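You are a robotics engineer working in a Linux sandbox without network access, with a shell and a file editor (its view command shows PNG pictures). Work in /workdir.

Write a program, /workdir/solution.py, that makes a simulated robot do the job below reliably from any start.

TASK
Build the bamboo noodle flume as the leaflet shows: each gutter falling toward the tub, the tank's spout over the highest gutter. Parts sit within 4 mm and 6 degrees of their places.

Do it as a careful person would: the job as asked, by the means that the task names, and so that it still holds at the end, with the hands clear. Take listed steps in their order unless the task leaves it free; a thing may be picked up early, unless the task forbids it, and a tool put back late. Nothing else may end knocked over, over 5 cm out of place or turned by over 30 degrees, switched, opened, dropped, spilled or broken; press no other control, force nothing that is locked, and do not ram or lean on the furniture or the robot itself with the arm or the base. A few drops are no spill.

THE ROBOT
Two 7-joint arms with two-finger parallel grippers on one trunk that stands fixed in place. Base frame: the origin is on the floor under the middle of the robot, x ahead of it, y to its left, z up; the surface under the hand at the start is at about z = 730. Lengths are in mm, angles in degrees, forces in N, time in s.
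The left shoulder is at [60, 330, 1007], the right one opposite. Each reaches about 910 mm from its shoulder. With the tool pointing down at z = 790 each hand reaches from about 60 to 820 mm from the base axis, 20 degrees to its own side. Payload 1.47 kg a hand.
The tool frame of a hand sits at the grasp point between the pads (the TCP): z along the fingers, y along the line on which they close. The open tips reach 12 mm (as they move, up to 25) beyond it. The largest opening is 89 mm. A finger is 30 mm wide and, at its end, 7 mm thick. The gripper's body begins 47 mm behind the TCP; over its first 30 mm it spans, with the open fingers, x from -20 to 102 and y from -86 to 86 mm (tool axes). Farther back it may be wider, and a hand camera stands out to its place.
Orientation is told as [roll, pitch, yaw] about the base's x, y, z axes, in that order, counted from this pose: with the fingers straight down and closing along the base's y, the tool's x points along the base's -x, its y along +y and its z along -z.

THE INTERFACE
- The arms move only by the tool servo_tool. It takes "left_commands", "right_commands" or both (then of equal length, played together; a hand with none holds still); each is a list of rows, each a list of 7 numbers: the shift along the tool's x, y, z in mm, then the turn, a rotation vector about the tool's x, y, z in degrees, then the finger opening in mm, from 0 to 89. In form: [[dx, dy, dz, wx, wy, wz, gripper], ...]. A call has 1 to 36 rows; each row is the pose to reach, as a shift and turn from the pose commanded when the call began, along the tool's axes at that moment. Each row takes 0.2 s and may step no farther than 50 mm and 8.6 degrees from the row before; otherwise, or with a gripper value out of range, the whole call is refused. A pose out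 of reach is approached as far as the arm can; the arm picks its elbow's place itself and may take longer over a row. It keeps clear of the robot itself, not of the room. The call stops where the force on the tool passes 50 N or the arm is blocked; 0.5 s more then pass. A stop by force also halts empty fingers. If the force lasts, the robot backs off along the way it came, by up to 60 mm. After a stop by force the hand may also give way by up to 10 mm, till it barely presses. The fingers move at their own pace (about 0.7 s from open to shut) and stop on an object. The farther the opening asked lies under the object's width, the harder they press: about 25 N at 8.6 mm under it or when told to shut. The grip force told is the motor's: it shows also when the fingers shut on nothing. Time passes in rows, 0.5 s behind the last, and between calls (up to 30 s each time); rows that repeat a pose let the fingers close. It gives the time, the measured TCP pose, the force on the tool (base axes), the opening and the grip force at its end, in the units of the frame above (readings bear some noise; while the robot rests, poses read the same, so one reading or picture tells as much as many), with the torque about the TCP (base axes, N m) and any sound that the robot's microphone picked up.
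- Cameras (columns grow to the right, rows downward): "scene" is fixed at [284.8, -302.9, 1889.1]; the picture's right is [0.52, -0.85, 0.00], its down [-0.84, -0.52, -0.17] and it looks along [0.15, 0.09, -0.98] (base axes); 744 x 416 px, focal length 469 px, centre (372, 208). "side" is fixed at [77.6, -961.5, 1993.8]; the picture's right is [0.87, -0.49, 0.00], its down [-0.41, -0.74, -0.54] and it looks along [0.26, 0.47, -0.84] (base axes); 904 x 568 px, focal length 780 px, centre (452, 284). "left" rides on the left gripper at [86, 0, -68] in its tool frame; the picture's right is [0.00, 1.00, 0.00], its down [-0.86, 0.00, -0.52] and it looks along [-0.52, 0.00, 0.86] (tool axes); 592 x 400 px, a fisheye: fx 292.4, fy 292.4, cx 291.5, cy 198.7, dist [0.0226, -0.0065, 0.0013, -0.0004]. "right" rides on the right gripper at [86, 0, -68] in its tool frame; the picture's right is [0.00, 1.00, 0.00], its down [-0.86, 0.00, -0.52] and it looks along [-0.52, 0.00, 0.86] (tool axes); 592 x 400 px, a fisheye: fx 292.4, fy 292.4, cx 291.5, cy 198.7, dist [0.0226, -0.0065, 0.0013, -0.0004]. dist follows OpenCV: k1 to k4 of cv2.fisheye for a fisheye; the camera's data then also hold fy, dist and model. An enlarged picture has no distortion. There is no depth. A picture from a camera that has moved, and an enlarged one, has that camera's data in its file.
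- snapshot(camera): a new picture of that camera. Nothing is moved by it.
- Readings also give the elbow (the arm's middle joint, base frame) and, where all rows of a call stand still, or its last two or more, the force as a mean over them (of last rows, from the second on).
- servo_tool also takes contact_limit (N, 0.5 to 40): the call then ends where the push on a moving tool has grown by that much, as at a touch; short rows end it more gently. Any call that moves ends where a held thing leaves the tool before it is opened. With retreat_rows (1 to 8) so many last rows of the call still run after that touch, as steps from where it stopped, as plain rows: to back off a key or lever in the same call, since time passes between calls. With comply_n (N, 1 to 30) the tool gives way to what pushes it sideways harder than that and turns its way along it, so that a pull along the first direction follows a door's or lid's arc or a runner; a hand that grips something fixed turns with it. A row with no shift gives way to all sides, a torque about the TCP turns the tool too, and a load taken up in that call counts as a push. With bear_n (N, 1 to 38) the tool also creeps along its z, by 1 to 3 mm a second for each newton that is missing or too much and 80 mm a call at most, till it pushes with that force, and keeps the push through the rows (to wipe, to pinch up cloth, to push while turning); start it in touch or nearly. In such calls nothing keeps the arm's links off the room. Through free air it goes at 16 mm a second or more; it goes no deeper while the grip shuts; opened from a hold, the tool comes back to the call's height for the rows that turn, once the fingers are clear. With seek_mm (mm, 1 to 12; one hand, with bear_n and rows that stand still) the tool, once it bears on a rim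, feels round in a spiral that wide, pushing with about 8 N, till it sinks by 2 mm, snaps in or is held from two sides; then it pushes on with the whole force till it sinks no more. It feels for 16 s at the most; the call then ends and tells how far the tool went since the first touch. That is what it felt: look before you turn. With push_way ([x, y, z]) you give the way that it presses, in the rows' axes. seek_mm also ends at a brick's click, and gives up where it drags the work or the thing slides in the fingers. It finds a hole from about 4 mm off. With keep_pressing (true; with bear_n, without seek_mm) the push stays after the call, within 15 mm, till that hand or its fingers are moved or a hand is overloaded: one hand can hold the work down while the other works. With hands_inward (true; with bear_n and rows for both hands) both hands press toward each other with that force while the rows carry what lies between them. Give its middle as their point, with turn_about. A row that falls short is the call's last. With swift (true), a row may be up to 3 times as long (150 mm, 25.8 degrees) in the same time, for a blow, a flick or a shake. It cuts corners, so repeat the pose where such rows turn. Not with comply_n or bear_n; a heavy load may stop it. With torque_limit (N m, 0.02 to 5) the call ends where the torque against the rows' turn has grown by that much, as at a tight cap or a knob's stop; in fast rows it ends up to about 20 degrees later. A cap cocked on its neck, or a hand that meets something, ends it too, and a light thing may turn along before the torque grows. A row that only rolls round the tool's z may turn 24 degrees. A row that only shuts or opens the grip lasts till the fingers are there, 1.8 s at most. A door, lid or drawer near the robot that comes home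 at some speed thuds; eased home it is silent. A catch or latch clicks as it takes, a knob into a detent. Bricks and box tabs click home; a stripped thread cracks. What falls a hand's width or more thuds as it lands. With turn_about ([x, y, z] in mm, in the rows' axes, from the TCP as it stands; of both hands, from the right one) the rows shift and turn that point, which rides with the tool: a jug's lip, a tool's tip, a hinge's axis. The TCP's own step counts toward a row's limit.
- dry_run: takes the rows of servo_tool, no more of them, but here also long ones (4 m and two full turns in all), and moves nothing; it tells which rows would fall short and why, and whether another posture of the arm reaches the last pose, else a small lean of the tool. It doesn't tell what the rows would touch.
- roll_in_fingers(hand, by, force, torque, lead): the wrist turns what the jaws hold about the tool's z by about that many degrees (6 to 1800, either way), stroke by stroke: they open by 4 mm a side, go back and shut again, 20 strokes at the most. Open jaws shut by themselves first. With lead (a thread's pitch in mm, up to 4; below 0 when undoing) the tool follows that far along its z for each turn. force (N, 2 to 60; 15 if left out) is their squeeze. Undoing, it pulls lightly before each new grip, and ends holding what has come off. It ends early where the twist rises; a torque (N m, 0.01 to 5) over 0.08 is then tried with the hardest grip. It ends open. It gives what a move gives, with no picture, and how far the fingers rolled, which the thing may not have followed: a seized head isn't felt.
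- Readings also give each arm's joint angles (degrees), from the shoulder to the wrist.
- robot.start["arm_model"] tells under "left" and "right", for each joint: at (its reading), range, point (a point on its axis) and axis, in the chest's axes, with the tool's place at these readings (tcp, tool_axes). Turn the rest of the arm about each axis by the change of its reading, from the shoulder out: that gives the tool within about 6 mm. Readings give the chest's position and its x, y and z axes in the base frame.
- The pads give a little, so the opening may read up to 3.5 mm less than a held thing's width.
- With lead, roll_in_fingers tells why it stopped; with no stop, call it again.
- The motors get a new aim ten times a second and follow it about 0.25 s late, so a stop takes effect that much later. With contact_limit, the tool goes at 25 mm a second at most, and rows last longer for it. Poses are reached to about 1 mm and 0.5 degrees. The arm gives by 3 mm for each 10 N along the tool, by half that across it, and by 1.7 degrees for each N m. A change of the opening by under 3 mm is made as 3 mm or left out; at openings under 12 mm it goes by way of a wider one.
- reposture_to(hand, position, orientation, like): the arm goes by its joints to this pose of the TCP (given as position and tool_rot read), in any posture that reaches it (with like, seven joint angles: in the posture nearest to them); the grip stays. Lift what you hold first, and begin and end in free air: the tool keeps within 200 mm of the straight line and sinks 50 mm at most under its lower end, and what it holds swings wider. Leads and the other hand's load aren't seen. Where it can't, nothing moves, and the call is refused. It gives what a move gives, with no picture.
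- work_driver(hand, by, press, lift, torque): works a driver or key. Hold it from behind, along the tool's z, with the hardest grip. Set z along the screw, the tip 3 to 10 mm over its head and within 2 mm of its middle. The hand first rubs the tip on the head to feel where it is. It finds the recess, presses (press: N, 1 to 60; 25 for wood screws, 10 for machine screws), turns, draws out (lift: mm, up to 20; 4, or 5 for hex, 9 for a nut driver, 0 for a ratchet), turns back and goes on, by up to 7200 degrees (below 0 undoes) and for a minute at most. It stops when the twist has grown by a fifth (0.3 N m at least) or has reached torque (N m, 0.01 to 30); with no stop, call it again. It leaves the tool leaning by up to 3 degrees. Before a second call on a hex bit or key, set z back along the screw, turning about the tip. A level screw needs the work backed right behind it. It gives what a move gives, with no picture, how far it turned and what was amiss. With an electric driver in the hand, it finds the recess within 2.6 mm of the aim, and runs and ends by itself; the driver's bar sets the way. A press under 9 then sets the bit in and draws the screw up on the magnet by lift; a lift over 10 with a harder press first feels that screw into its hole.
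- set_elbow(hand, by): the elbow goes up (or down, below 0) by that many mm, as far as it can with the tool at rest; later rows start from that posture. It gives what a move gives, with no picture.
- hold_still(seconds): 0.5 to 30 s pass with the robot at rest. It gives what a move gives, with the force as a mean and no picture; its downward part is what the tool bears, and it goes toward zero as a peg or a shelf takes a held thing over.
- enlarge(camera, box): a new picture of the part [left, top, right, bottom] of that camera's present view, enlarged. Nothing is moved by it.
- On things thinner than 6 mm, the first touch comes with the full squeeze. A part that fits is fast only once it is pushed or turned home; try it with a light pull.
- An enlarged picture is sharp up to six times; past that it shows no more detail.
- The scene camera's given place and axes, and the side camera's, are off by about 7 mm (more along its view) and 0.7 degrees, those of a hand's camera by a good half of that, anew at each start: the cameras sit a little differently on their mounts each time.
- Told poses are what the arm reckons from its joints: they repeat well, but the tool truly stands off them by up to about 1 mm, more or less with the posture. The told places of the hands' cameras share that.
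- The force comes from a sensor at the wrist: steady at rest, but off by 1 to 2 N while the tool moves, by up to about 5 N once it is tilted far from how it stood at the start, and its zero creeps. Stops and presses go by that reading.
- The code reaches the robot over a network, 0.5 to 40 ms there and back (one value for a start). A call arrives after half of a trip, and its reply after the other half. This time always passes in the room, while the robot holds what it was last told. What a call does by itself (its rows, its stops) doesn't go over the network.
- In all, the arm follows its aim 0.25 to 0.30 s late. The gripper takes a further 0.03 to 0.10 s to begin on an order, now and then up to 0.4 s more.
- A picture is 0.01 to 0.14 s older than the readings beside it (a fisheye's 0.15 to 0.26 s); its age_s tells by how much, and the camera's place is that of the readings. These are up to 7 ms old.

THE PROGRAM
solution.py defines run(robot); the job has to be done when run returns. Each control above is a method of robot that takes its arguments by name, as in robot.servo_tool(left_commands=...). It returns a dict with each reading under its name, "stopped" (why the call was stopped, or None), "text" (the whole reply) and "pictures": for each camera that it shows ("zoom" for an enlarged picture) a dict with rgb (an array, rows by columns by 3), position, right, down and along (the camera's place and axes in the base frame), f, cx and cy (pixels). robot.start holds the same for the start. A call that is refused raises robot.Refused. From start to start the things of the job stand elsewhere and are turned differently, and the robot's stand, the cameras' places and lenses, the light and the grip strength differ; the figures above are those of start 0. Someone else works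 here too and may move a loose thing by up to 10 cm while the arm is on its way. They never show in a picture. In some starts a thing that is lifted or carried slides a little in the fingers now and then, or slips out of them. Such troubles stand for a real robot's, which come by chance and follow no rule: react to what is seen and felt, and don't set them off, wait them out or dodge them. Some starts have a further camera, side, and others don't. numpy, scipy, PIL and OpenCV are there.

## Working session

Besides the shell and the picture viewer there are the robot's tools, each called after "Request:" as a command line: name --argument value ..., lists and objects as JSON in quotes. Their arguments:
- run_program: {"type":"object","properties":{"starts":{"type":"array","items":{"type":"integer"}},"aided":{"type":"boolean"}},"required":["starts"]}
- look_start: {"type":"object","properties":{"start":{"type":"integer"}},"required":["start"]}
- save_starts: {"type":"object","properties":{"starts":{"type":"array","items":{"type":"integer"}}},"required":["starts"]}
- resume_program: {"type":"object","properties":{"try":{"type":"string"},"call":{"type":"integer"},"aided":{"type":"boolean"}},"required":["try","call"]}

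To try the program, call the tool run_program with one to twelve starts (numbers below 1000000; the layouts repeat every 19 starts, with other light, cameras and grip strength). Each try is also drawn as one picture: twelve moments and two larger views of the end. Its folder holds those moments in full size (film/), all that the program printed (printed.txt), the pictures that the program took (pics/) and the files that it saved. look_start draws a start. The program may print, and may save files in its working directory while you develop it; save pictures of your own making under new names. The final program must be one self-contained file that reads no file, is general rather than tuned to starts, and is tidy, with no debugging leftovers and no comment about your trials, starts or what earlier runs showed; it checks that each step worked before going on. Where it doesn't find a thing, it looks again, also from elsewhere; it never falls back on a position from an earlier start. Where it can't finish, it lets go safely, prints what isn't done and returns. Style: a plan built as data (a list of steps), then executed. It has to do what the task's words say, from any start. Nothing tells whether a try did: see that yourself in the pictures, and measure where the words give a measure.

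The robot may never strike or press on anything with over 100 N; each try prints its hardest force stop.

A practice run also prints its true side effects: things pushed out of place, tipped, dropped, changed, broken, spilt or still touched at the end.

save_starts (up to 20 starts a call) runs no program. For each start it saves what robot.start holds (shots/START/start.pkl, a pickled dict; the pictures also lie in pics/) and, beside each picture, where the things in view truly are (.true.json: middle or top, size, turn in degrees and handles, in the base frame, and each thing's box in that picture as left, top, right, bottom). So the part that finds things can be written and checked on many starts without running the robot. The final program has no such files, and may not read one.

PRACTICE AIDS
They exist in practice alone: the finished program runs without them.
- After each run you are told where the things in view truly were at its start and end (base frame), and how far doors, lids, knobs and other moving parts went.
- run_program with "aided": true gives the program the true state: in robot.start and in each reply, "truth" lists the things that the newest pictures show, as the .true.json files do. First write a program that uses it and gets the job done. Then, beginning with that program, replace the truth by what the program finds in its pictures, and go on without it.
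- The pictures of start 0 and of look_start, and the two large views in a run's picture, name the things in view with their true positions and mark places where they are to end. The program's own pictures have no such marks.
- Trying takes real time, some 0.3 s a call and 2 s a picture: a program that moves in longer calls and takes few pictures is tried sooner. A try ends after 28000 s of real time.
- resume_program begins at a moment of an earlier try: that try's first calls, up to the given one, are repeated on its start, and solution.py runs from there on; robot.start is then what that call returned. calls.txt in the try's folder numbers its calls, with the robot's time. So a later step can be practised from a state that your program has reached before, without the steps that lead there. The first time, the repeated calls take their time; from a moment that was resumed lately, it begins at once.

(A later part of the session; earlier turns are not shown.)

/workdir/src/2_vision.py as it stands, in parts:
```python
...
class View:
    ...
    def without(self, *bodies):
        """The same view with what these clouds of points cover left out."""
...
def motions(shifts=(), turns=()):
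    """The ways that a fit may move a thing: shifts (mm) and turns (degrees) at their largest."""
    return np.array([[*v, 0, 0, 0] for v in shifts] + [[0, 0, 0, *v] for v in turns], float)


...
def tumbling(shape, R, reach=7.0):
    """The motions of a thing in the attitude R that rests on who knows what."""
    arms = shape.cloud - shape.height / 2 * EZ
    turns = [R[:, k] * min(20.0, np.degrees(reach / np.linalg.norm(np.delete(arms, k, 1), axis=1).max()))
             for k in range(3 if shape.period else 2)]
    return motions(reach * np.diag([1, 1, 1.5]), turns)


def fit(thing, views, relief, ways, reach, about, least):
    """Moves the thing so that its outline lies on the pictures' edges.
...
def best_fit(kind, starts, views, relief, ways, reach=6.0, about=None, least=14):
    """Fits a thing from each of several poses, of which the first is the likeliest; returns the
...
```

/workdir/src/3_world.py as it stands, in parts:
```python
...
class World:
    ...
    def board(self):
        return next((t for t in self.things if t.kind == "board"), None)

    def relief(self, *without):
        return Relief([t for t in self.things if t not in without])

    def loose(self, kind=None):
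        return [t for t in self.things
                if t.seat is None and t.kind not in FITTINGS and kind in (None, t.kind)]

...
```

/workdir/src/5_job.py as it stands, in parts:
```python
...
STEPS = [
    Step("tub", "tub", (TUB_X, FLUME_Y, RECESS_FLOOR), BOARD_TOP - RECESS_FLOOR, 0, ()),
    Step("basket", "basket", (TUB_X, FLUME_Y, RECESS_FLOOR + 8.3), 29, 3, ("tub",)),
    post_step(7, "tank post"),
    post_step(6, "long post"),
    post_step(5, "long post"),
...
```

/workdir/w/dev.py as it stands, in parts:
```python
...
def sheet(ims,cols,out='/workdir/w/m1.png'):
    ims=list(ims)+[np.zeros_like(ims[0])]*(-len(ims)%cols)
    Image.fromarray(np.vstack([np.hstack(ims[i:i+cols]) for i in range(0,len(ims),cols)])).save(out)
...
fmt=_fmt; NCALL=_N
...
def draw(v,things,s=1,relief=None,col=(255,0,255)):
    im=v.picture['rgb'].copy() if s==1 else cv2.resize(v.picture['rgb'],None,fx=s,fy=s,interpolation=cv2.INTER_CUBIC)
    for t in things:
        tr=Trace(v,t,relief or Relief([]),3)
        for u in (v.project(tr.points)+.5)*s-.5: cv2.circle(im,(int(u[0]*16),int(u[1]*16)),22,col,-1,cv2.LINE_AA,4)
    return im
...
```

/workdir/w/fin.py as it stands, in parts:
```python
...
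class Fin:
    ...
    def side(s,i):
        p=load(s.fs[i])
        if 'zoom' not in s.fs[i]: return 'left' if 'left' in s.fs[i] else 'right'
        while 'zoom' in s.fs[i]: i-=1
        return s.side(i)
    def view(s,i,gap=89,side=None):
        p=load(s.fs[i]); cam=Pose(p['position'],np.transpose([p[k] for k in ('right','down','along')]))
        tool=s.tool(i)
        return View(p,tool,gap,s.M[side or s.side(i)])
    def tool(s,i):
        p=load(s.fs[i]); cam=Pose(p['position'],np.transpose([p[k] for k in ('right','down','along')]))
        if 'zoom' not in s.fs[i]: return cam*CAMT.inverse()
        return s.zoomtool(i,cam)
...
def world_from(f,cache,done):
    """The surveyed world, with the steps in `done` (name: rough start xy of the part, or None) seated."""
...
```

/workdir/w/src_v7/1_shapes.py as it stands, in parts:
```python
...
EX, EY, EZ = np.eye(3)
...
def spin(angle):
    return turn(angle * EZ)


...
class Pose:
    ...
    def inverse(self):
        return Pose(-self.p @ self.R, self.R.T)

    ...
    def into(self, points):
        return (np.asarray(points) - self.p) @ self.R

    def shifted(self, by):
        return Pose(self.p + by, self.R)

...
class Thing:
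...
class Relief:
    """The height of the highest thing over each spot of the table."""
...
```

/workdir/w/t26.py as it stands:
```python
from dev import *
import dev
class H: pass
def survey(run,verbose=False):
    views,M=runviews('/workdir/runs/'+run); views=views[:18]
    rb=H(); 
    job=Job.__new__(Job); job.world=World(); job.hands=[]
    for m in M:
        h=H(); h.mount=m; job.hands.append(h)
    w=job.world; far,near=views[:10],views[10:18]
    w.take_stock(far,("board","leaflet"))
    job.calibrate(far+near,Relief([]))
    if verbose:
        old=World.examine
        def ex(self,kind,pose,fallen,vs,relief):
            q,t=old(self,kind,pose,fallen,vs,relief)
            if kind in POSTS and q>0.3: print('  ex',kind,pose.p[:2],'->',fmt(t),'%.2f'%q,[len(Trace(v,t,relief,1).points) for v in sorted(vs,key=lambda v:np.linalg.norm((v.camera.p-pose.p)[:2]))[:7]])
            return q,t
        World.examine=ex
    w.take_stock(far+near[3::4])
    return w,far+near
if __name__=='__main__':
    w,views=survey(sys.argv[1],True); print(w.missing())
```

View /workdir/w/m1.png

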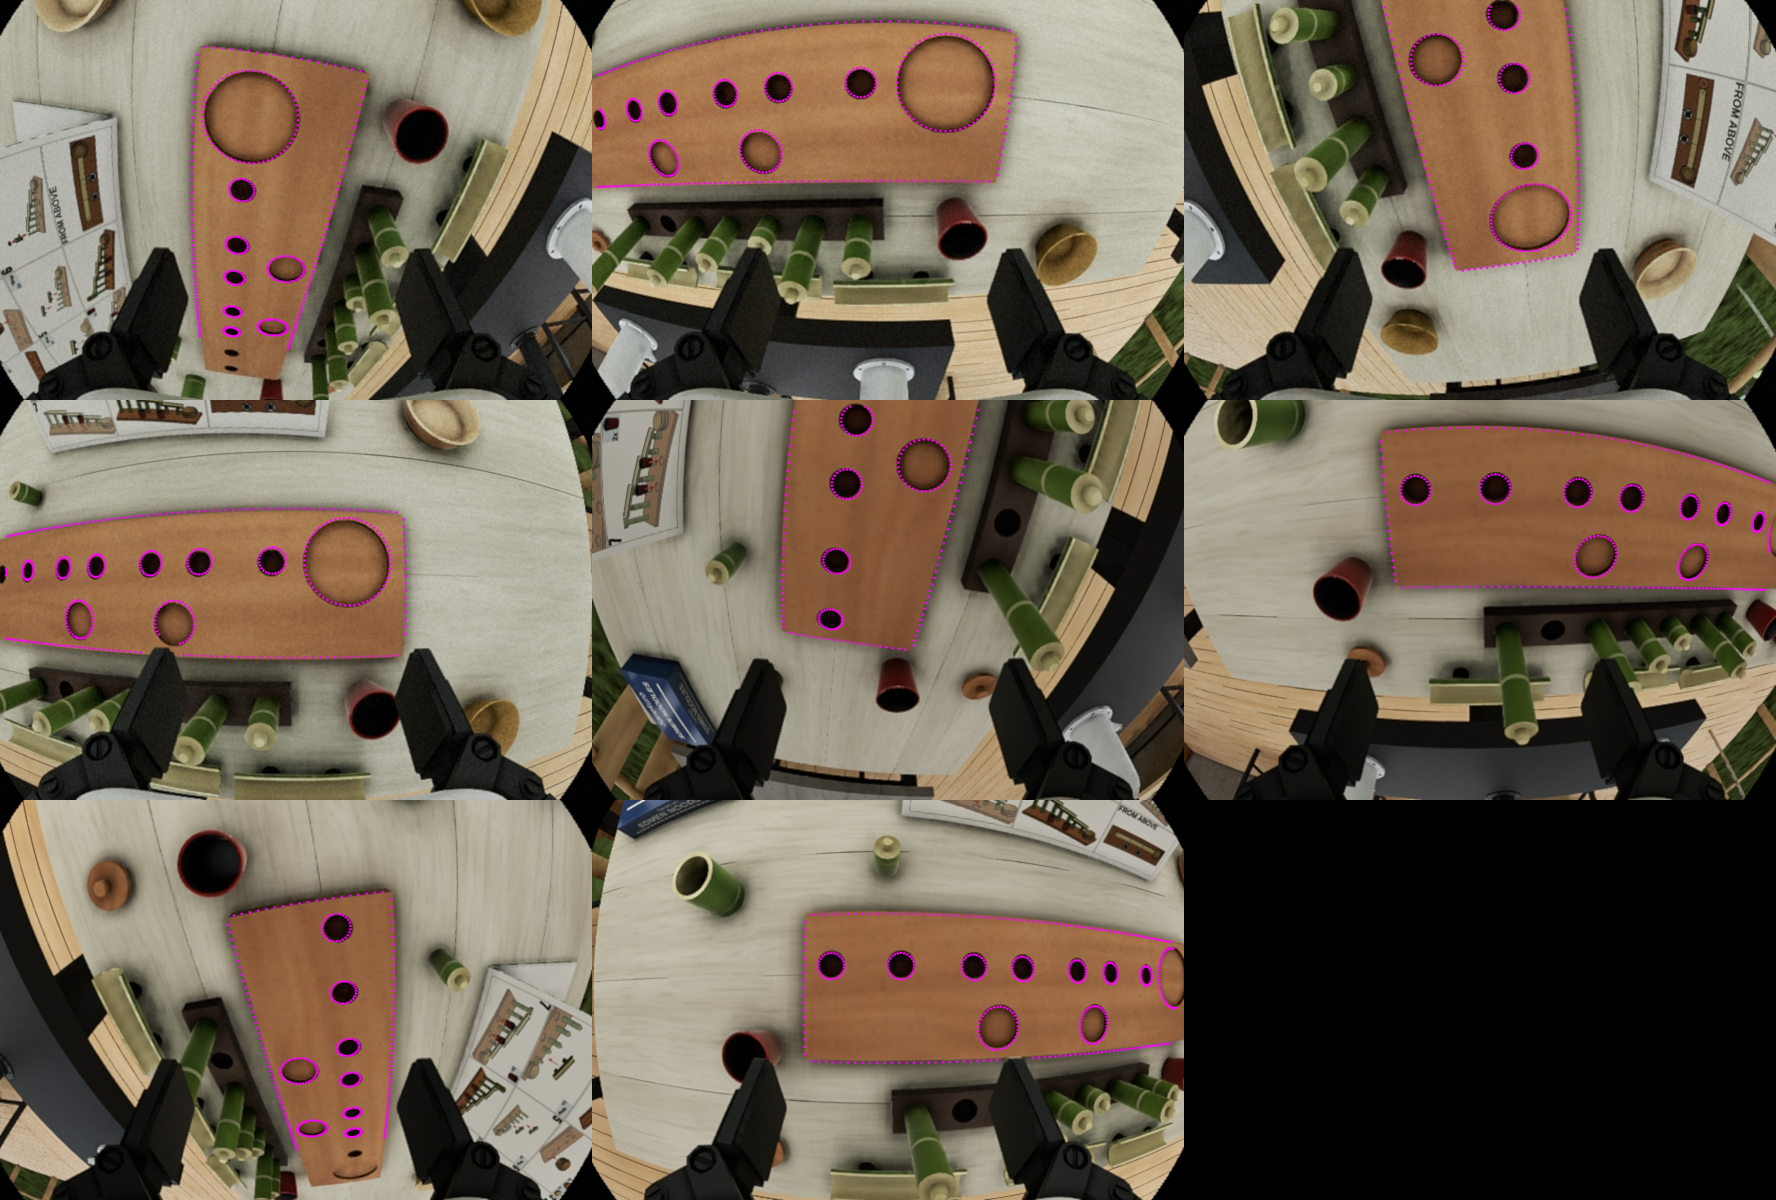

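```bash
cd /workdir && cat > w/t36.py <<'E'
from fin import *
f=Fin('027_start103'); w=world_from(f,'/tmp/w103.pkl',[s.name for s in STEPS[:9]])
g=w.loose('gutter')[0]; rel=w.relief(g)
calls=[l.split() for l in open(f.dir+'/calls.txt') if l.split()[-1] in('snapshot','enlarge')]
goal=w.board.pose*Pose(STEPS[9].seat); print('goal',fmt(Thing('gutter',goal)))
held=None; ims=[]
for i in list(range(143,170))+list(range(180,214)):
    v=f.view(i,44 if i not in (143,144,180,181) else 60)
    if 'zoom' not in f.fs[i]:
        b=Thing('board',w.board.pose); q=fit(b,[v.without(g.hull)],w.relief(w.board,g),motions([4*EX,4*EY,2*EZ],[.6*EZ]),8,np.array([*v.tool.p[:2],750]),14)
        print(i,calls[i][:2],'board',fmt(v.tool),'%.2f'%q[0],b.pose.p-w.board.pose.p); continue
    if i in (144,181):
        q,t=best_fit('gutter',[Pose([344.2,-343.4,730],spin(-93.3))],[v],rel,tumbling(g.shape,g.pose.R,6),8); g.pose=t.pose; held=None
        print(i,'table',fmt(v.tool),q,fmt(t)); continue
    if held is None:
        st=[g.pose.shifted(z*EZ) for z in (14,22,30)]
    else: st=[(v.tool*held).shifted(z*EZ) for z in (0,-5,5)]
    q,t=best_fit('gutter',st,[v],rel,tumbling(g.shape,g.pose.R,5),6); g.pose=t.pose; held=v.tool.inverse()*t.pose
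    print(i,calls[i][:2],fmt(v.tool),'%.2f'%q,fmt(t),held.p)
    if i in(145,148,149,182,186,207): ims.append(cv2.resize(draw(v,[t]),(592,592)))
sheet(ims,3)
E
python3 w/t36.py
```

```text
goal <gutter [609.5 -267.7 790.0] y-89.9 t0>
143 ['529', '705.4'] board (349,53,819 h86 l0 r-0) 1.00 [-0.12  0.62  1.65]
144 table (349,53,819 h86 l0 r-0) 0.0 <gutter [344.2 -343.4 730.0] y-93.3 t0>
145 ['539', '715.5'] (350,54,790 h86 l-0 r0) 0.00 <gutter [344.2 -343.4 744.0] y-93.3 t0> [-396.36   19.52   47.97]
146 ['545', '724.4'] (609,-267,867 h91 l-1 r-4) 0.00 <gutter [637.1 -663.2 824.8] y-88.8 t4> [-396.33   19.49   47.97]
147 ['546', '724.4'] board (609,-267,867 h91 l-1 r-4) 0.62 [0.17 2.32 4.99]
148 ['551', '731.7'] (610,-264,828 h91 l-1 r-1) 0.00 <gutter [636.4 -660.8 786.1] y-88.8 t1> [-396.34   19.5    47.98]
149 ['554', '733.6'] (610,-264,846 h91 l-1 r-1) 0.00 <gutter [636.2 -661.0 804.2] y-88.8 t1> [-396.33   19.48   47.99]
150 ['555', '733.6'] board (610,-264,846 h91 l-1 r-1) 0.62 [-4.15  1.2  -2.14]
151 ['560', '739.8'] (610,-264,828 h91 l-1 r-2) 0.00 <gutter [637.1 -661.0 786.4] y-88.8 t2> [-396.32   19.48   47.96]
152 ['563', '741.7'] (610,-265,846 h91 l-1 r-2) 0.00 <gutter [637.1 -661.3 804.5] y-88.8 t2> [-396.33   19.46   47.96]
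153 ['564', '741.8'] board (610,-265,846 h91 l-1 r-2) 0.58 [-2.77  1.82 -0.12]
154 ['569', '748.1'] (613,-265,828 h91 l-1 r-3) 0.00 <gutter [640.5 -661.3 787.3] y-88.8 t3> [-396.3    19.47   47.98]
155 ['572', '750.0'] (612,-265,845 h91 l-1 r-3) 0.00 <gutter [640.1 -661.5 805.3] y-88.8 t3> [-396.37   19.45   47.97]
156 ['573', '750.1'] board (612,-265,845 h91 l-1 r-3) 0.71 [0.06 2.28 3.93]
157 ['578', '756.7'] (609,-263,828 h90 l-1 r-3) 0.00 <gutter [632.3 -660.4 788.3] y-89.5 t3> [-396.39   19.44   47.97]
158 ['581', '758.6'] (610,-263,845 h90 l-1 r-2) 0.00 <gutter [633.3 -660.6 806.7] y-89.3 t2> [-396.38   19.42   47.96]
159 ['582', '758.7'] board (610,-263,845 h90 l-1 r-2) 0.58 [-2.02  2.28  1.25]
160 ['587', '765.3'] (610,-262,828 h91 l-1 r-4) 0.00 <gutter [637.6 -658.9 789.3] y-89.0 t4> [-396.41   19.39   47.97]
161 ['590', '767.2'] (610,-262,845 h91 l-1 r-4) 0.00 <gutter [638.2 -659.2 806.6] y-88.9 t4> [-396.47   19.41   47.95]
162 ['591', '767.3'] board (610,-262,845 h91 l-1 r-4) 0.71 [-0.15  2.13  4.09]
163 ['596', '773.7'] (611,-265,827 h91 l-1 r-5) 0.00 <gutter [639.7 -662.2 788.6] y-88.9 t5> [-396.53   19.43   47.96]
164 ['599', '775.8'] (611,-266,844 h90 l-1 r-5) 0.00 <gutter [636.4 -663.1 808.2] y-89.3 t5> [-396.54   19.46   47.98]
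165 ['600', '775.8'] board (611,-266,844 h90 l-1 r-5) 0.65 [0.13 2.41 5.1 ]
166 ['607', '784.0'] (611,-263,826 h91 l-1 r-6) 0.00 <gutter [640.8 -660.4 788.9] y-88.9 t7> [-396.61   19.48   47.97]
167 ['610', '785.9'] (611,-264,844 h91 l-1 r-6) 0.00 <gutter [640.4 -661.2 807.0] y-88.9 t7> [-396.68   19.51   47.97]
168 ['615', '794.9'] (350,53,795 h86 l-1 r-8) 0.00 <gutter [348.1 -345.5 760.3] y-93.7 t8> [-396.68   19.52   47.97]
169 ['619', '799.3'] (351,53,766 h86 l-2 r-9) 0.00 <gutter [348.9 -345.6 732.5] y-93.8 t9> [-396.67   19.57   47.93]
180 ['657', '848.7'] board (350,54,821 h86 l-15 r0) 0.94 [ 0.46 -0.23  1.67]
181 table (350,54,821 h86 l-15 r0) 0.0 <gutter [344.2 -343.4 730.0] y-93.3 t0>
182 ['664', '856.3'] (351,54,793 h86 l-15 r0) 0.79 <gutter [342.3 -343.4 747.2] y-93.5 t5> [-370.64   19.48  149.79]
183 ['669', '864.7'] (609,-265,871 h90 l-16 r-1) 0.45 <gutter [632.0 -660.4 824.4] y-89.2 t4> [-367.82   21.89  153.29]
184 ['670', '864.7'] board (609,-265,871 h90 l-16 r-1) 0.63 [-0.96  1.82  2.99]
185 ['678', '874.4'] (611,-262,831 h91 l-16 r-0) 0.83 <gutter [641.7 -653.0 776.3] y-86.1 t6> [-362.19   23.4   158.36]
186 ['681', '876.3'] (611,-263,850 h91 l-16 r-0) 0.63 <gutter [639.6 -653.6 786.3] y-86.4 t4> [-359.79   21.1   166.64]
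187 ['682', '876.4'] board (611,-263,850 h91 l-16 r-0) 0.69 [0.11 2.58 4.85]
188 ['688', '883.4'] (610,-262,831 h91 l-16 r-1) 0.74 <gutter [637.4 -651.8 773.1] y-86.7 t10> [-358.48   21.75  163.63]
189 ['691', '885.3'] (609,-263,849 h91 l-16 r-1) 0.83 <gutter [636.2 -652.6 796.5] y-86.7 t11> [-360.23   21.6   159.4 ]
190 ['692', '885.3'] board (609,-263,849 h91 l-16 r-1) 0.66 [-0.07  2.52  4.41]
191 ['697', '891.8'] (613,-262,831 h91 l-16 r-2) 0.69 <gutter [639.7 -651.7 771.5] y-86.4 t12> [-357.49   20.88  166.12]
192 ['700', '893.7'] (612,-262,849 h91 l-16 r-2) 0.82 <gutter [638.7 -652.2 796.1] y-86.4 t11> [-359.53   21.13  160.28]
193 ['701', '893.8'] board (612,-262,849 h91 l-16 r-2) 0.65 [-1.16  2.12  2.88]
194 ['709', '902.5'] (609,-262,831 h91 l-16 r-3) 0.74 <gutter [641.1 -650.8 771.3] y-87.1 t12> [-355.95   22.28  168.72]
195 ['712', '904.4'] (609,-262,848 h91 l-17 r-3) 0.76 <gutter [639.5 -652.2 795.4] y-86.2 t11> [-358.69   20.32  162.83]
196 ['713', '904.5'] board (609,-262,848 h91 l-17 r-3) 0.66 [-0.6   2.35  3.47]
197 ['718', '910.9'] (610,-261,830 h91 l-17 r-3) 0.62 <gutter [641.3 -648.8 771.1] y-87.2 t12> [-355.32   22.34  168.7 ]
198 ['721', '912.8'] (610,-260,848 h91 l-17 r-3) 0.82 <gutter [640.7 -648.1 796.2] y-87.4 t11> [-357.1    21.84  162.2 ]
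199 ['722', '912.8'] board (610,-260,848 h91 l-17 r-3) 0.71 [-0.14  2.93  4.74]
200 ['730', '921.7'] (610,-263,830 h91 l-17 r-4) 0.70 <gutter [640.8 -650.1 771.1] y-87.7 t12> [-353.87   21.01  170.29]
201 ['733', '923.6'] (610,-263,847 h91 l-17 r-4) 0.80 <gutter [638.9 -650.7 794.6] y-85.9 t11> [-355.67   19.3   163.68]
202 ['734', '923.7'] board (610,-263,847 h91 l-17 r-4) 0.74 [-0.04  2.99  4.3 ]
203 ['740', '931.0'] (611,-262,829 h90 l-17 r-5) 0.89 <gutter [638.0 -650.0 787.3] y-86.5 t10> [-357.62   20.05  157.44]
204 ['743', '932.9'] (611,-262,847 h90 l-17 r-5) 0.71 <gutter [636.7 -649.1 794.1] y-86.2 t11> [-353.61   18.56  167.68]
205 ['749', '943.3'] (351,53,798 h86 l-17 r-6) 0.58 <gutter [349.3 -333.8 743.4] y-87.2 t15> [-351.23   19.07  170.05]
206 ['756', '949.7'] (351,53,770 h86 l-18 r-6) 0.00 <gutter [349.9 -333.7 716.1] y-86.9 t14> [-351.25   19.08  170.08]
207 ['759', '951.6'] (351,53,778 h86 l-18 r-6) 0.80 <gutter [349.2 -335.4 736.2] y-88.9 t5> [-356.66   19.62  159.3 ]
208 ['763', '954.7'] (350,54,770 h86 l-17 r-5) 0.00 <gutter [348.4 -334.7 726.7] y-89.0 t5> [-356.7    19.63  159.34]
209 ['766', '956.6'] (351,53,778 h86 l-17 r-5) 0.84 <gutter [349.6 -337.2 737.3] y-88.7 t3> [-358.93   20.86  157.91]
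210 ['770', '960.0'] (352,54,771 h86 l-18 r-6) 0.84 <gutter [353.0 -335.8 738.5] y-84.2 t5> [-359.86   22.76  152.83]
211 ['773', '961.9'] (352,54,779 h86 l-18 r-6) 0.86 <gutter [351.8 -338.9 741.2] y-85.1 t2> [-360.49   21.73  158.92]
212 ['778', '966.2'] (349,54,770 h86 l-17 r-6) 0.00 <gutter [349.5 -338.9 729.5] y-85.0 t2> [-360.46   21.72  158.88]
213 ['781', '968.1'] (349,53,777 h86 l-18 r-6) 0.91 <gutter [350.8 -340.0 740.5] y-86.1 t6> [-361.69   23.57  155.66]
```

View /workdir/w/m1.png

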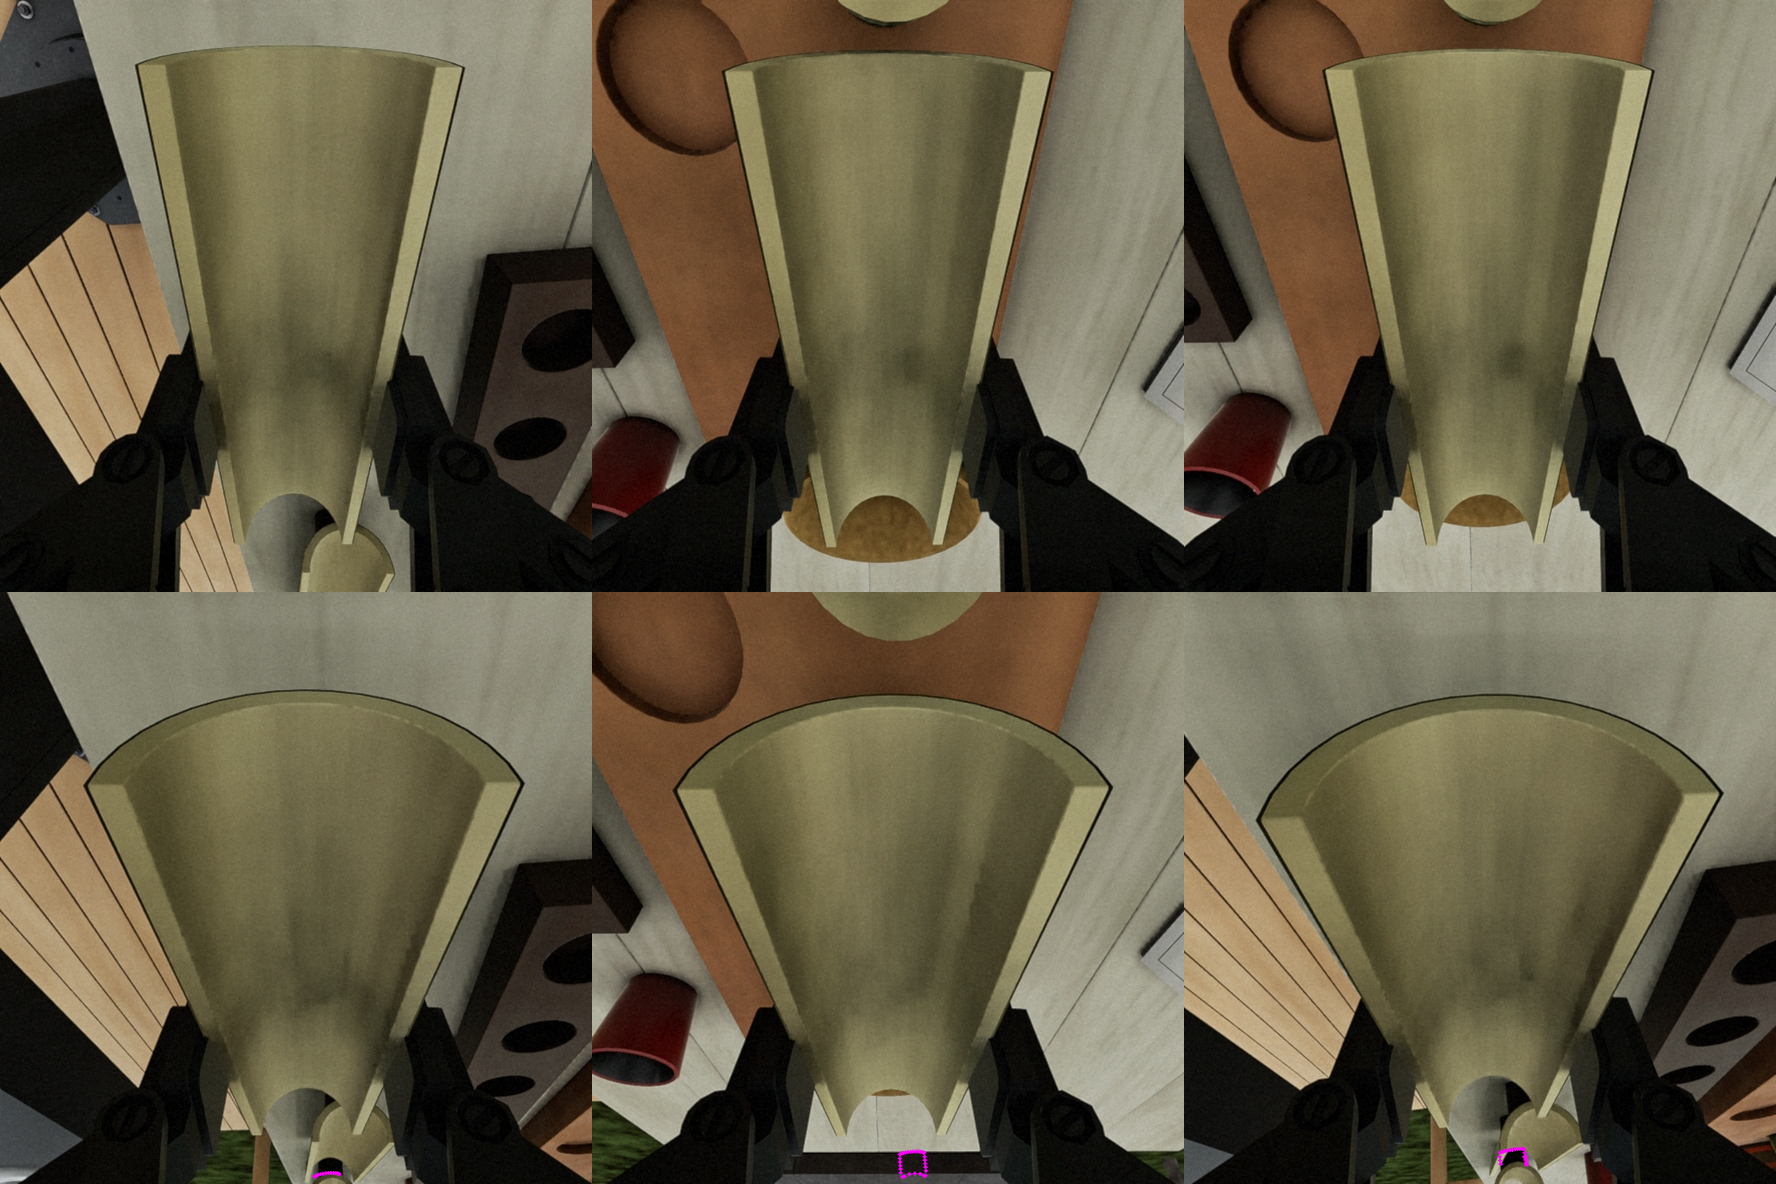

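```bash
cd /workdir && sed -i 's/Pose(\[344.2,-343.4,730\],spin(-93.3))/Pose([353.6,50.6,730],spin(-93.9))/; s/print(i,calls\[i\]\[:2\],fmt(v.tool)/print(i,f.side(i),calls[i][:2],fmt(v.tool)/' w/t36.py && python3 w/t36.py
```

```text
goal <gutter [609.5 -267.7 790.0] y-89.9 t0>
143 ['529', '705.4'] board (349,53,819 h86 l0 r-0) 1.00 [-0.12  0.62  1.65]
144 table (349,53,819 h86 l0 r-0) 1.0 <gutter [350.7 53.2 734.1] y-93.9 t0>
145 right ['539', '715.5'] (350,54,790 h86 l-0 r0) 1.00 <gutter [347.7 53.4 756.5] y-94.0 t4> [-0.19 -2.07 33.41]
146 right ['545', '724.4'] (609,-267,867 h91 l-1 r-4) 1.00 <gutter [610.7 -267.5 833.6] y-89.6 t3> [-0.39 -0.22 33.79]
147 ['546', '724.4'] board (609,-267,867 h91 l-1 r-4) 1.00 [0.19 2.33 5.07]
148 right ['551', '731.7'] (610,-264,828 h91 l-1 r-1) 1.00 <gutter [610.3 -265.3 794.8] y-89.4 t0> [-0.68 -0.56 33.59]
149 right ['554', '733.6'] (610,-264,846 h91 l-1 r-1) 0.99 <gutter [609.8 -265.1 812.6] y-89.4 t1> [-0.26 -0.69 33.5 ]
150 ['555', '733.6'] board (610,-264,846 h91 l-1 r-1) 1.00 [0.33 2.26 5.21]
151 right ['560', '739.8'] (610,-264,828 h91 l-1 r-2) 0.98 <gutter [610.3 -265.5 794.9] y-89.3 t0> [-0.64 -0.89 33.43]
152 right ['563', '741.7'] (610,-265,846 h91 l-1 r-2) 1.00 <gutter [610.0 -265.4 812.7] y-89.3 t1> [-0.23 -1.19 33.34]
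153 ['564', '741.8'] board (610,-265,846 h91 l-1 r-2) 1.00 [0.31 2.16 5.1 ]
154 right ['569', '748.1'] (613,-265,828 h91 l-1 r-3) 0.99 <gutter [612.2 -265.9 795.0] y-89.2 t1> [-0.68 -1.97 32.8 ]
155 right ['572', '750.0'] (612,-265,845 h91 l-1 r-3) 0.99 <gutter [612.0 -265.7 812.7] y-89.2 t1> [-0.27 -1.93 32.71]
156 ['573', '750.1'] board (612,-265,845 h91 l-1 r-3) 1.00 [0.54 2.39 4.96]
157 right ['578', '756.7'] (609,-263,828 h90 l-1 r-3) 0.98 <gutter [608.8 -264.5 795.1] y-89.9 t1> [-0.61 -1.98 32.75]
158 right ['581', '758.6'] (610,-263,845 h90 l-1 r-2) 0.99 <gutter [608.7 -264.3 812.6] y-89.7 t2> [-0.17 -2.35 32.63]
159 ['582', '758.7'] board (610,-263,845 h90 l-1 r-2) 1.00 [0.27 2.5  5.2 ]
160 right ['587', '765.3'] (610,-262,828 h91 l-1 r-4) 1.00 <gutter [609.8 -263.2 795.3] y-89.2 t0> [-0.63 -2.47 32.39]
161 right ['590', '767.2'] (610,-262,845 h91 l-1 r-4) 0.98 <gutter [609.8 -263.2 812.3] y-89.2 t1> [-0.37 -2.62 32.34]
162 ['591', '767.3'] board (610,-262,845 h91 l-1 r-4) 1.00 [0.25 2.21 4.92]
163 right ['596', '773.7'] (611,-265,827 h91 l-1 r-5) 0.99 <gutter [610.1 -266.4 794.8] y-89.1 t1> [-0.55 -3.46 31.82]
164 right ['599', '775.8'] (611,-266,844 h90 l-1 r-5) 1.00 <gutter [609.6 -267.0 812.5] y-89.6 t1> [-0.47 -3.79 31.76]
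165 ['600', '775.8'] board (611,-266,844 h90 l-1 r-5) 1.00 [0.09 2.38 4.92]
166 right ['607', '784.0'] (611,-263,826 h91 l-1 r-6) 0.99 <gutter [609.8 -264.6 794.8] y-88.9 t1> [-0.61 -4.77 31.05]
167 right ['610', '785.9'] (611,-264,844 h91 l-1 r-6) 0.99 <gutter [608.9 -265.3 812.2] y-88.9 t2> [-0.56 -5.08 30.97]
168 right ['615', '794.9'] (350,53,795 h86 l-1 r-8) 0.98 <gutter [348.1 52.2 764.4] y-93.5 t2> [-0.19 -6.27 30.27]
169 right ['619', '799.3'] (351,53,766 h86 l-2 r-9) 0.97 <gutter [350.2 51.7 734.4] y-93.7 t1> [-0.46 -5.47 30.84]
180 ['657', '848.7'] board (350,54,821 h86 l-15 r0) 0.94 [ 0.46 -0.23  1.67]
181 table (350,54,821 h86 l-15 r0) 0.9895392291681091 <gutter [351.3 52.1 734.4] y-93.9 t0>
182 right ['664', '856.3'] (351,54,793 h86 l-15 r0) 1.00 <gutter [350.8 51.7 756.5] y-94.0 t1> [ 7.39 -0.27 36.19]
183 right ['669', '864.7'] (609,-265,871 h90 l-16 r-1) 0.99 <gutter [609.7 -267.7 834.4] y-90.1 t1> [ 7.27  0.02 36.29]
184 ['670', '864.7'] board (609,-265,871 h90 l-16 r-1) 0.98 [0.21 2.36 5.01]
185 right ['678', '874.4'] (611,-262,831 h91 l-16 r-0) 0.99 <gutter [610.6 -264.8 794.6] y-89.2 t1> [ 7.29 -0.41 36.14]
186 right ['681', '876.3'] (611,-263,850 h91 l-16 r-0) 0.98 <gutter [610.6 -265.4 812.8] y-89.2 t1> [ 7.27 -0.54 36.11]
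187 ['682', '876.4'] board (611,-263,850 h91 l-16 r-0) 1.00 [0.19 2.64 5.04]
188 right ['688', '883.4'] (610,-262,831 h91 l-16 r-1) 0.99 <gutter [610.4 -264.9 794.5] y-89.6 t1> [ 7.57 -0.72 35.74]
189 right ['691', '885.3'] (609,-263,849 h91 l-16 r-1) 0.98 <gutter [609.5 -265.2 813.1] y-89.7 t0> [ 7.56 -0.61 35.66]
190 ['692', '885.3'] board (609,-263,849 h91 l-16 r-1) 1.00 [0.15 2.8  4.85]
191 right ['697', '891.8'] (613,-262,831 h91 l-16 r-2) 0.99 <gutter [612.5 -265.0 794.8] y-89.6 t1> [ 7.43 -1.48 35.27]
192 right ['700', '893.7'] (612,-262,849 h91 l-16 r-2) 0.99 <gutter [611.4 -265.1 813.1] y-89.7 t1> [ 7.46 -1.52 35.14]
193 ['701', '893.8'] board (612,-262,849 h91 l-16 r-2) 1.00 [0.02 2.91 4.72]
194 right ['709', '902.5'] (609,-262,831 h91 l-16 r-3) 0.99 <gutter [608.8 -264.7 795.1] y-89.2 t0> [ 7.64 -1.71 34.89]
195 right ['712', '904.4'] (609,-262,848 h91 l-17 r-3) 0.98 <gutter [609.1 -265.1 812.4] y-89.2 t0> [ 7.62 -1.86 34.89]
196 ['713', '904.5'] board (609,-262,848 h91 l-17 r-3) 1.00 [0.15 2.77 4.66]
197 right ['718', '910.9'] (610,-261,830 h91 l-17 r-3) 0.99 <gutter [609.4 -263.4 794.8] y-89.2 t1> [ 7.5  -2.2  34.77]
198 right ['721', '912.8'] (610,-260,848 h91 l-17 r-3) 0.99 <gutter [609.3 -262.7 813.0] y-89.2 t1> [ 7.52 -2.22 34.7 ]
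199 ['722', '912.8'] board (610,-260,848 h91 l-17 r-3) 1.00 [-0.07  2.88  4.85]
200 right ['730', '921.7'] (610,-263,830 h91 l-17 r-4) 0.98 <gutter [609.2 -265.1 795.1] y-89.2 t1> [ 7.62 -2.94 34.11]
201 right ['733', '923.6'] (610,-263,847 h91 l-17 r-4) 0.98 <gutter [609.2 -265.9 811.5] y-89.2 t1> [ 7.54 -3.08 34.15]
202 ['734', '923.7'] board (610,-263,847 h91 l-17 r-4) 1.00 [-0.02  2.97  4.32]
203 right ['740', '931.0'] (611,-262,829 h90 l-17 r-5) 0.98 <gutter [610.8 -264.5 794.7] y-89.6 t1> [ 7.78 -3.37 33.71]
204 right ['743', '932.9'] (611,-262,847 h90 l-17 r-5) 0.96 <gutter [609.5 -264.6 812.4] y-89.6 t2> [ 7.57 -3.77 33.64]
205 right ['749', '943.3'] (351,53,798 h86 l-17 r-6) 0.99 <gutter [351.4 50.4 763.2] y-94.0 t0> [ 7.76 -3.55 33.66]
206 right ['756', '949.7'] (351,53,770 h86 l-18 r-6) 0.98 <gutter [350.3 50.5 735.7] y-93.8 t0> [ 7.74 -3.62 33.7 ]
207 right ['759', '951.6'] (351,53,778 h86 l-18 r-6) 1.00 <gutter [350.6 50.6 743.5] y-93.8 t0> [ 7.72 -3.54 33.75]
208 right ['763', '954.7'] (350,54,770 h86 l-17 r-5) 0.99 <gutter [349.9 51.4 735.4] y-93.8 t0> [ 7.79 -3.6  33.69]
209 right ['766', '956.6'] (351,53,778 h86 l-17 r-5) 1.00 <gutter [350.1 50.7 743.8] y-93.8 t0> [ 7.77 -3.6  33.65]
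210 right ['770', '960.0'] (352,54,771 h86 l-18 r-6) 0.97 <gutter [352.0 51.5 735.9] y-93.8 t0> [ 7.77 -3.66 33.65]
211 right ['773', '961.9'] (352,54,779 h86 l-18 r-6) 0.98 <gutter [351.7 50.9 743.9] y-93.8 t0> [ 7.79 -3.54 33.69]
212 right ['778', '966.2'] (349,54,770 h86 l-17 r-6) 0.98 <gutter [349.0 50.8 735.6] y-93.7 t0> [ 7.8  -3.62 33.66]
213 right ['781', '968.1'] (349,53,777 h86 l-18 r-6) 0.99 <gutter [349.0 50.1 742.7] y-93.7 t0> [ 7.8  -3.61 33.63]
```

View /workdir/w/m1.png

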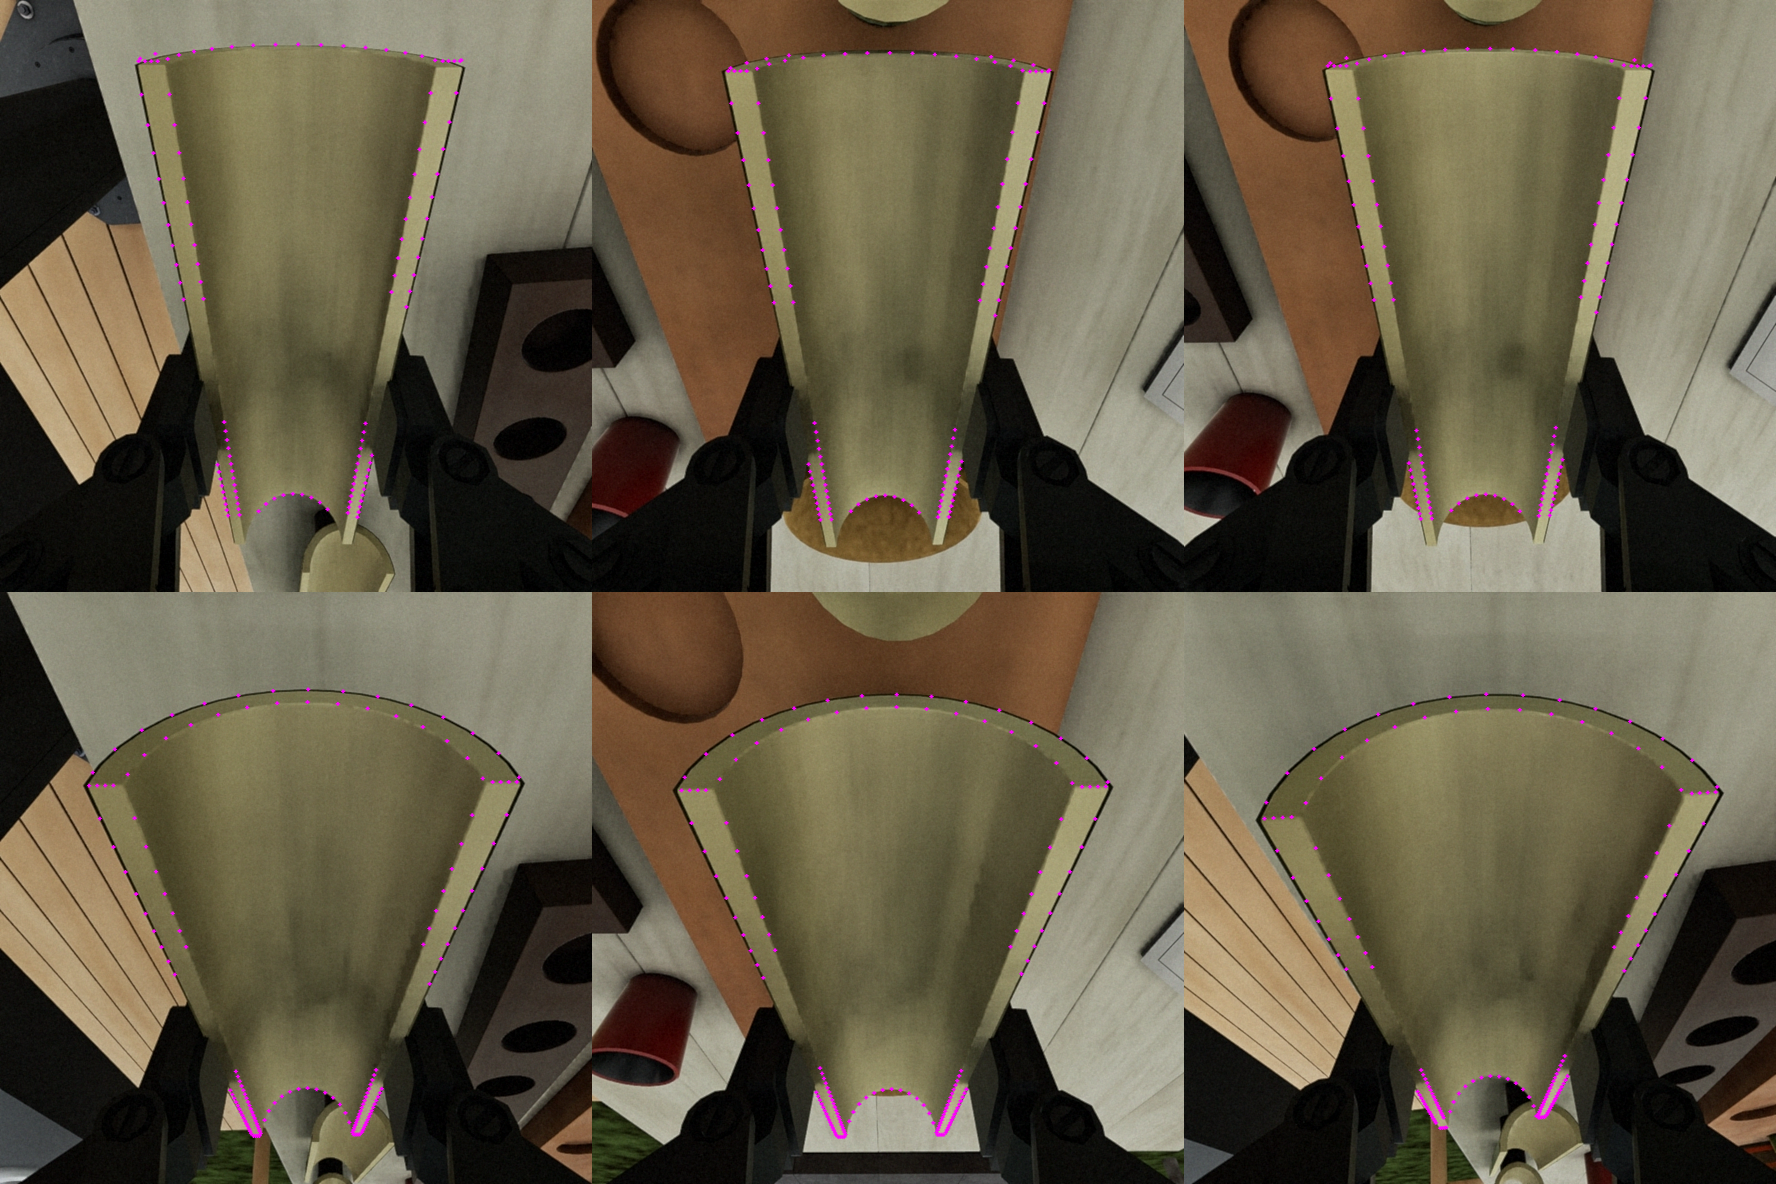

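```bash
cd /workdir && cat > w/t37.py <<'E'
from fin import *
run=sys.argv[1]
f=Fin(run); w=world_from(f,f'/tmp/w{run}.pkl',[])
calls=[l.split() for l in open(f.dir+'/calls.txt') if l.split()[-1] in('snapshot','enlarge')]
last=None
for i in range(10,len(f.fs)):
    if 'zoom' in f.fs[i]: continue
    tool=f.tool(i); q=w.board.pose.into(tool.p)
    if abs(q[1])>100 or abs(q[0])>330 or (last is not None and np.linalg.norm(tool.p-last)<15): continue
    last=tool.p; v=f.view(i,44)
    b=Thing('board',w.board.pose); q=fit(b,[v],Relief([]),motions([4*EX,4*EY,3*EZ],[.6*EZ]),8,np.array([*v.tool.p[:2],750]),14)
    print(i,f.side(i),calls[i][1],fmt(v.tool),'%.2f'%q[0],b.pose.p-w.board.pose.p)
E
python3 w/t37.py 027_start103; grep -n "note" src/5_job.py | head -40
```

```text
10 right 67.0 (567,-389,957 h-80 l-0 r0) 1.00 [-1.48  0.4  -0.55]
11 right 71.1 (567,-329,956 h0 l0 r0) 1.00 [-1.7   0.2   0.31]
12 right 75.2 (567,-268,956 h80 l0 r0) 1.00 [-1.62  0.49 -0.28]
13 right 80.2 (537,-329,956 h0 l30 r-0) 0.99 [-2.33  1.37 -0.44]
14 left 95.7 (567,10,956 h-80 l-0 r-0) 1.00 [ 1.55 -0.4   0.22]
15 left 99.8 (568,69,955 h-0 l0 r-0) 1.00 [ 1.72 -0.33  0.18]
16 left 103.9 (568,131,956 h80 l-0 r0) 1.00 [ 1.77 -0.71 -0.12]
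17 left 108.9 (538,69,955 h0 l30 r0) 1.00 [ 2.23 -0.2   0.1 ]
24 right 171.3 (608,-441,826 h-0 l10 r15) 0.80 [-1.52  0.51  1.81]
34 right 216.0 (611,-336,869 h1 l-1 r-19) 0.81 [-0.85  0.75  1.47]
36 right 226.7 (611,-338,836 h1 l-2 r-19) 0.81 [-0.83  0.72  1.2 ]
44 left 261.2 (608,127,923 h-20 l-0 r0) 0.94 [ 1.84 -0.31  0.5 ]
54 right 314.6 (609,51,894 h50 l10 r1) 0.68 [-0.42  2.11  4.4 ]
57 right 326.6 (607,54,873 h50 l10 r0) 0.71 [-0.51  2.38  4.63]
79 left 421.0 (593,134,996 h-20 l0 r-0) 0.94 [ 1.58 -0.41  0.23]
87 left 445.1 (611,50,892 h-60 l0 r0) 0.85 [ 1.75 -0.47  0.35]
97 left 484.1 (611,-28,894 h-30 l10 r-0) 0.85 [ 1.96 -0.34  0.15]
107 right 541.1 (611,-89,861 h70 l10 r1) 0.69 [-1.36 -0.06 -0.28]
117 right 582.1 (607,-168,859 h20 l0 r1) 0.75 [-1.4   0.23  0.1 ]
127 right 627.1 (606,-227,831 h70 l9 r-0) 0.81 [-0.96  0.16  1.23]
137 right 679.2 (608,-311,832 h90 l30 r-0) 0.78 [-1.47  0.05  0.62]
147 right 724.4 (609,-267,867 h91 l-1 r-4) 0.40 [-0.13  2.4   4.34]
150 right 733.6 (610,-264,846 h91 l-1 r-1) 0.37 [-3.99  1.04 -1.98]
170 right 823.1 (595,-305,900 h3 l0 r0) 0.73 [-0.75  0.58  1.75]
172 right 827.4 (593,-230,899 h10 l-0 r-0) 0.74 [-0.57  0.76  1.22]
174 right 831.0 (593,-172,931 h16 l0 r0) 0.75 [-0.66  0.71  1.15]
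176 right 835.7 (593,-386,891 h-6 l-0 r-0) 0.73 [-0.92  0.97  1.52]
184 right 864.7 (609,-265,871 h90 l-16 r-1) 0.42 [0.21 2.33 4.93]
187 right 876.4 (611,-263,850 h91 l-16 r-0) 0.43 [0.13 2.63 4.92]
250 right 1115.7 (594,-305,899 h2 l0 r0) 0.77 [-1.33  0.27  0.45]
252 right 1120.0 (593,-229,900 h11 l-0 r0) 0.76 [-1.16  0.52  0.37]
254 right 1123.2 (594,-171,932 h17 l0 r0) 0.75 [-1.21  0.46  0.34]
256 right 1127.9 (593,-386,891 h-6 l0 r0) 0.74 [-1.57  0.72  0.46]
264 right 1155.3 (608,-269,871 h-89 l-15 r1) 0.32 [ 2.2  -0.81  3.66]
274 right 1195.5 (607,-126,900 h90 l-0 r-1) 0.36 [-0.85  0.35  0.79]
284 right 1242.8 (606,10,935 h-89 l-15 r-1) 0.36 [-0.19  0.22  0.5 ]
294 left 1301.6 (608,124,998 h-105 l-0 r-0) 0.55 [ 0.91 -2.81  5.94]
296 left 1304.4 (612,122,974 h-106 l-0 r0) 0.45 [-0.79 -0.06 -1.53]
298 left 1315.8 (611,125,1004 h-105 l0 r0) 0.53 [-0.62  0.45 -2.18]
306 left 1344.3 (611,125,1037 h-20 l-1 r1) 0.64 [ 1.76 -0.1   0.26]
316 left 1426.2 (534,-80,846 h-20 l10 r4) 0.28 [2.65 0.34 1.01]
326 right 1483.5 (543,-173,847 h1 l9 r-4) 0.37 [-1.65  0.12 -0.23]
328 right 1486.5 (540,-174,821 h1 l9 r-4) 0.28 [-1.32 -1.31  0.02]
330 right 1494.8 (540,-175,841 h0 l8 r-4) 0.36 [-1.66 -1.44 -0.12]
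332 right 1501.1 (526,-203,896 h15 l0 r0) 0.41 [-1.31 -0.43  0.01]
334 right 1505.9 (527,-65,900 h29 l-0 r0) 0.42 [-1.02 -0.3  -0.04]
336 left 1524.9 (594,132,1085 h-20 l-0 r-0) 0.50 [ 1.31  0.09 -0.17]
338 left 1529.1 (598,19,1003 h-30 l-0 r0) 0.57 [ 1.66  0.18 -0.28]
340 right 1546.6 (596,-134,963 h20 l0 r0) 0.56 [-1.35  0.22 -0.59]
344 right 1554.3 (592,-268,931 h7 l0 r-0) 0.57 [-1.11  0.02  0.38]
346 right 1558.0 (602,-281,932 h66 l0 r0) 0.51 [-1.57  0.52 -0.01]
348 right 1563.7 (593,-386,892 h-6 l0 r-0) 0.57 [-1.7   0.28 -0.31]
111:        note("mounts", *[hand.mount for hand in self.hands], board, a.p - b.p, bearing((b.R.T @ a.R)[:, 0]))  # DEV
153:            note("scrutiny", seen, quality)  # DEV
222:        note("confirm", seen, quality, seen.pose.p - thing.pose.p)  # DEV
242:            note("board", quality, seen.pose.out(known.into(about)) - about)  # DEV
268:        note("load", thing.kind, quality, "foot", (seen.pose.p - thing.pose.p) @ spin(bearing(x)), "rot", Rotation.from_matrix(hand.tool.R.T @ seen.pose.R @ thing.pose.R.T @ hand.tool.R).as_rotvec(degrees=True), hand.gap)  # DEV
286:        note("verify", step.name, quality, goal.into(seen.middle) - thing.shape.height / 2 * EZ, Rotation.from_matrix(goal.R.T @ seen.pose.R).as_rotvec(degrees=True))  # DEV
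356:        note("gap", hand.gap, hand.tool.p - tool.p)  # DEV
398:            note("lowered", thing.kind, height(), (thing.pose.p - goal.p)[:2], nudge)  # DEV
401:                note("pressed", thing.kind, height(), (thing.pose.p - goal.p)[:2], nudge)  # DEV
453:                    note("ASIDE", trouble)  # DEV
457:            note("SLIP", thing, hand.tool)  # DEV
509:        note("plan", step.name, plan.hand.side, plan.cost, plan.direct, tool, plan.goal * plan.grasp, thing.kind)  # DEV
553:                note("TROUBLE", step.name, trouble)  # DEV
```

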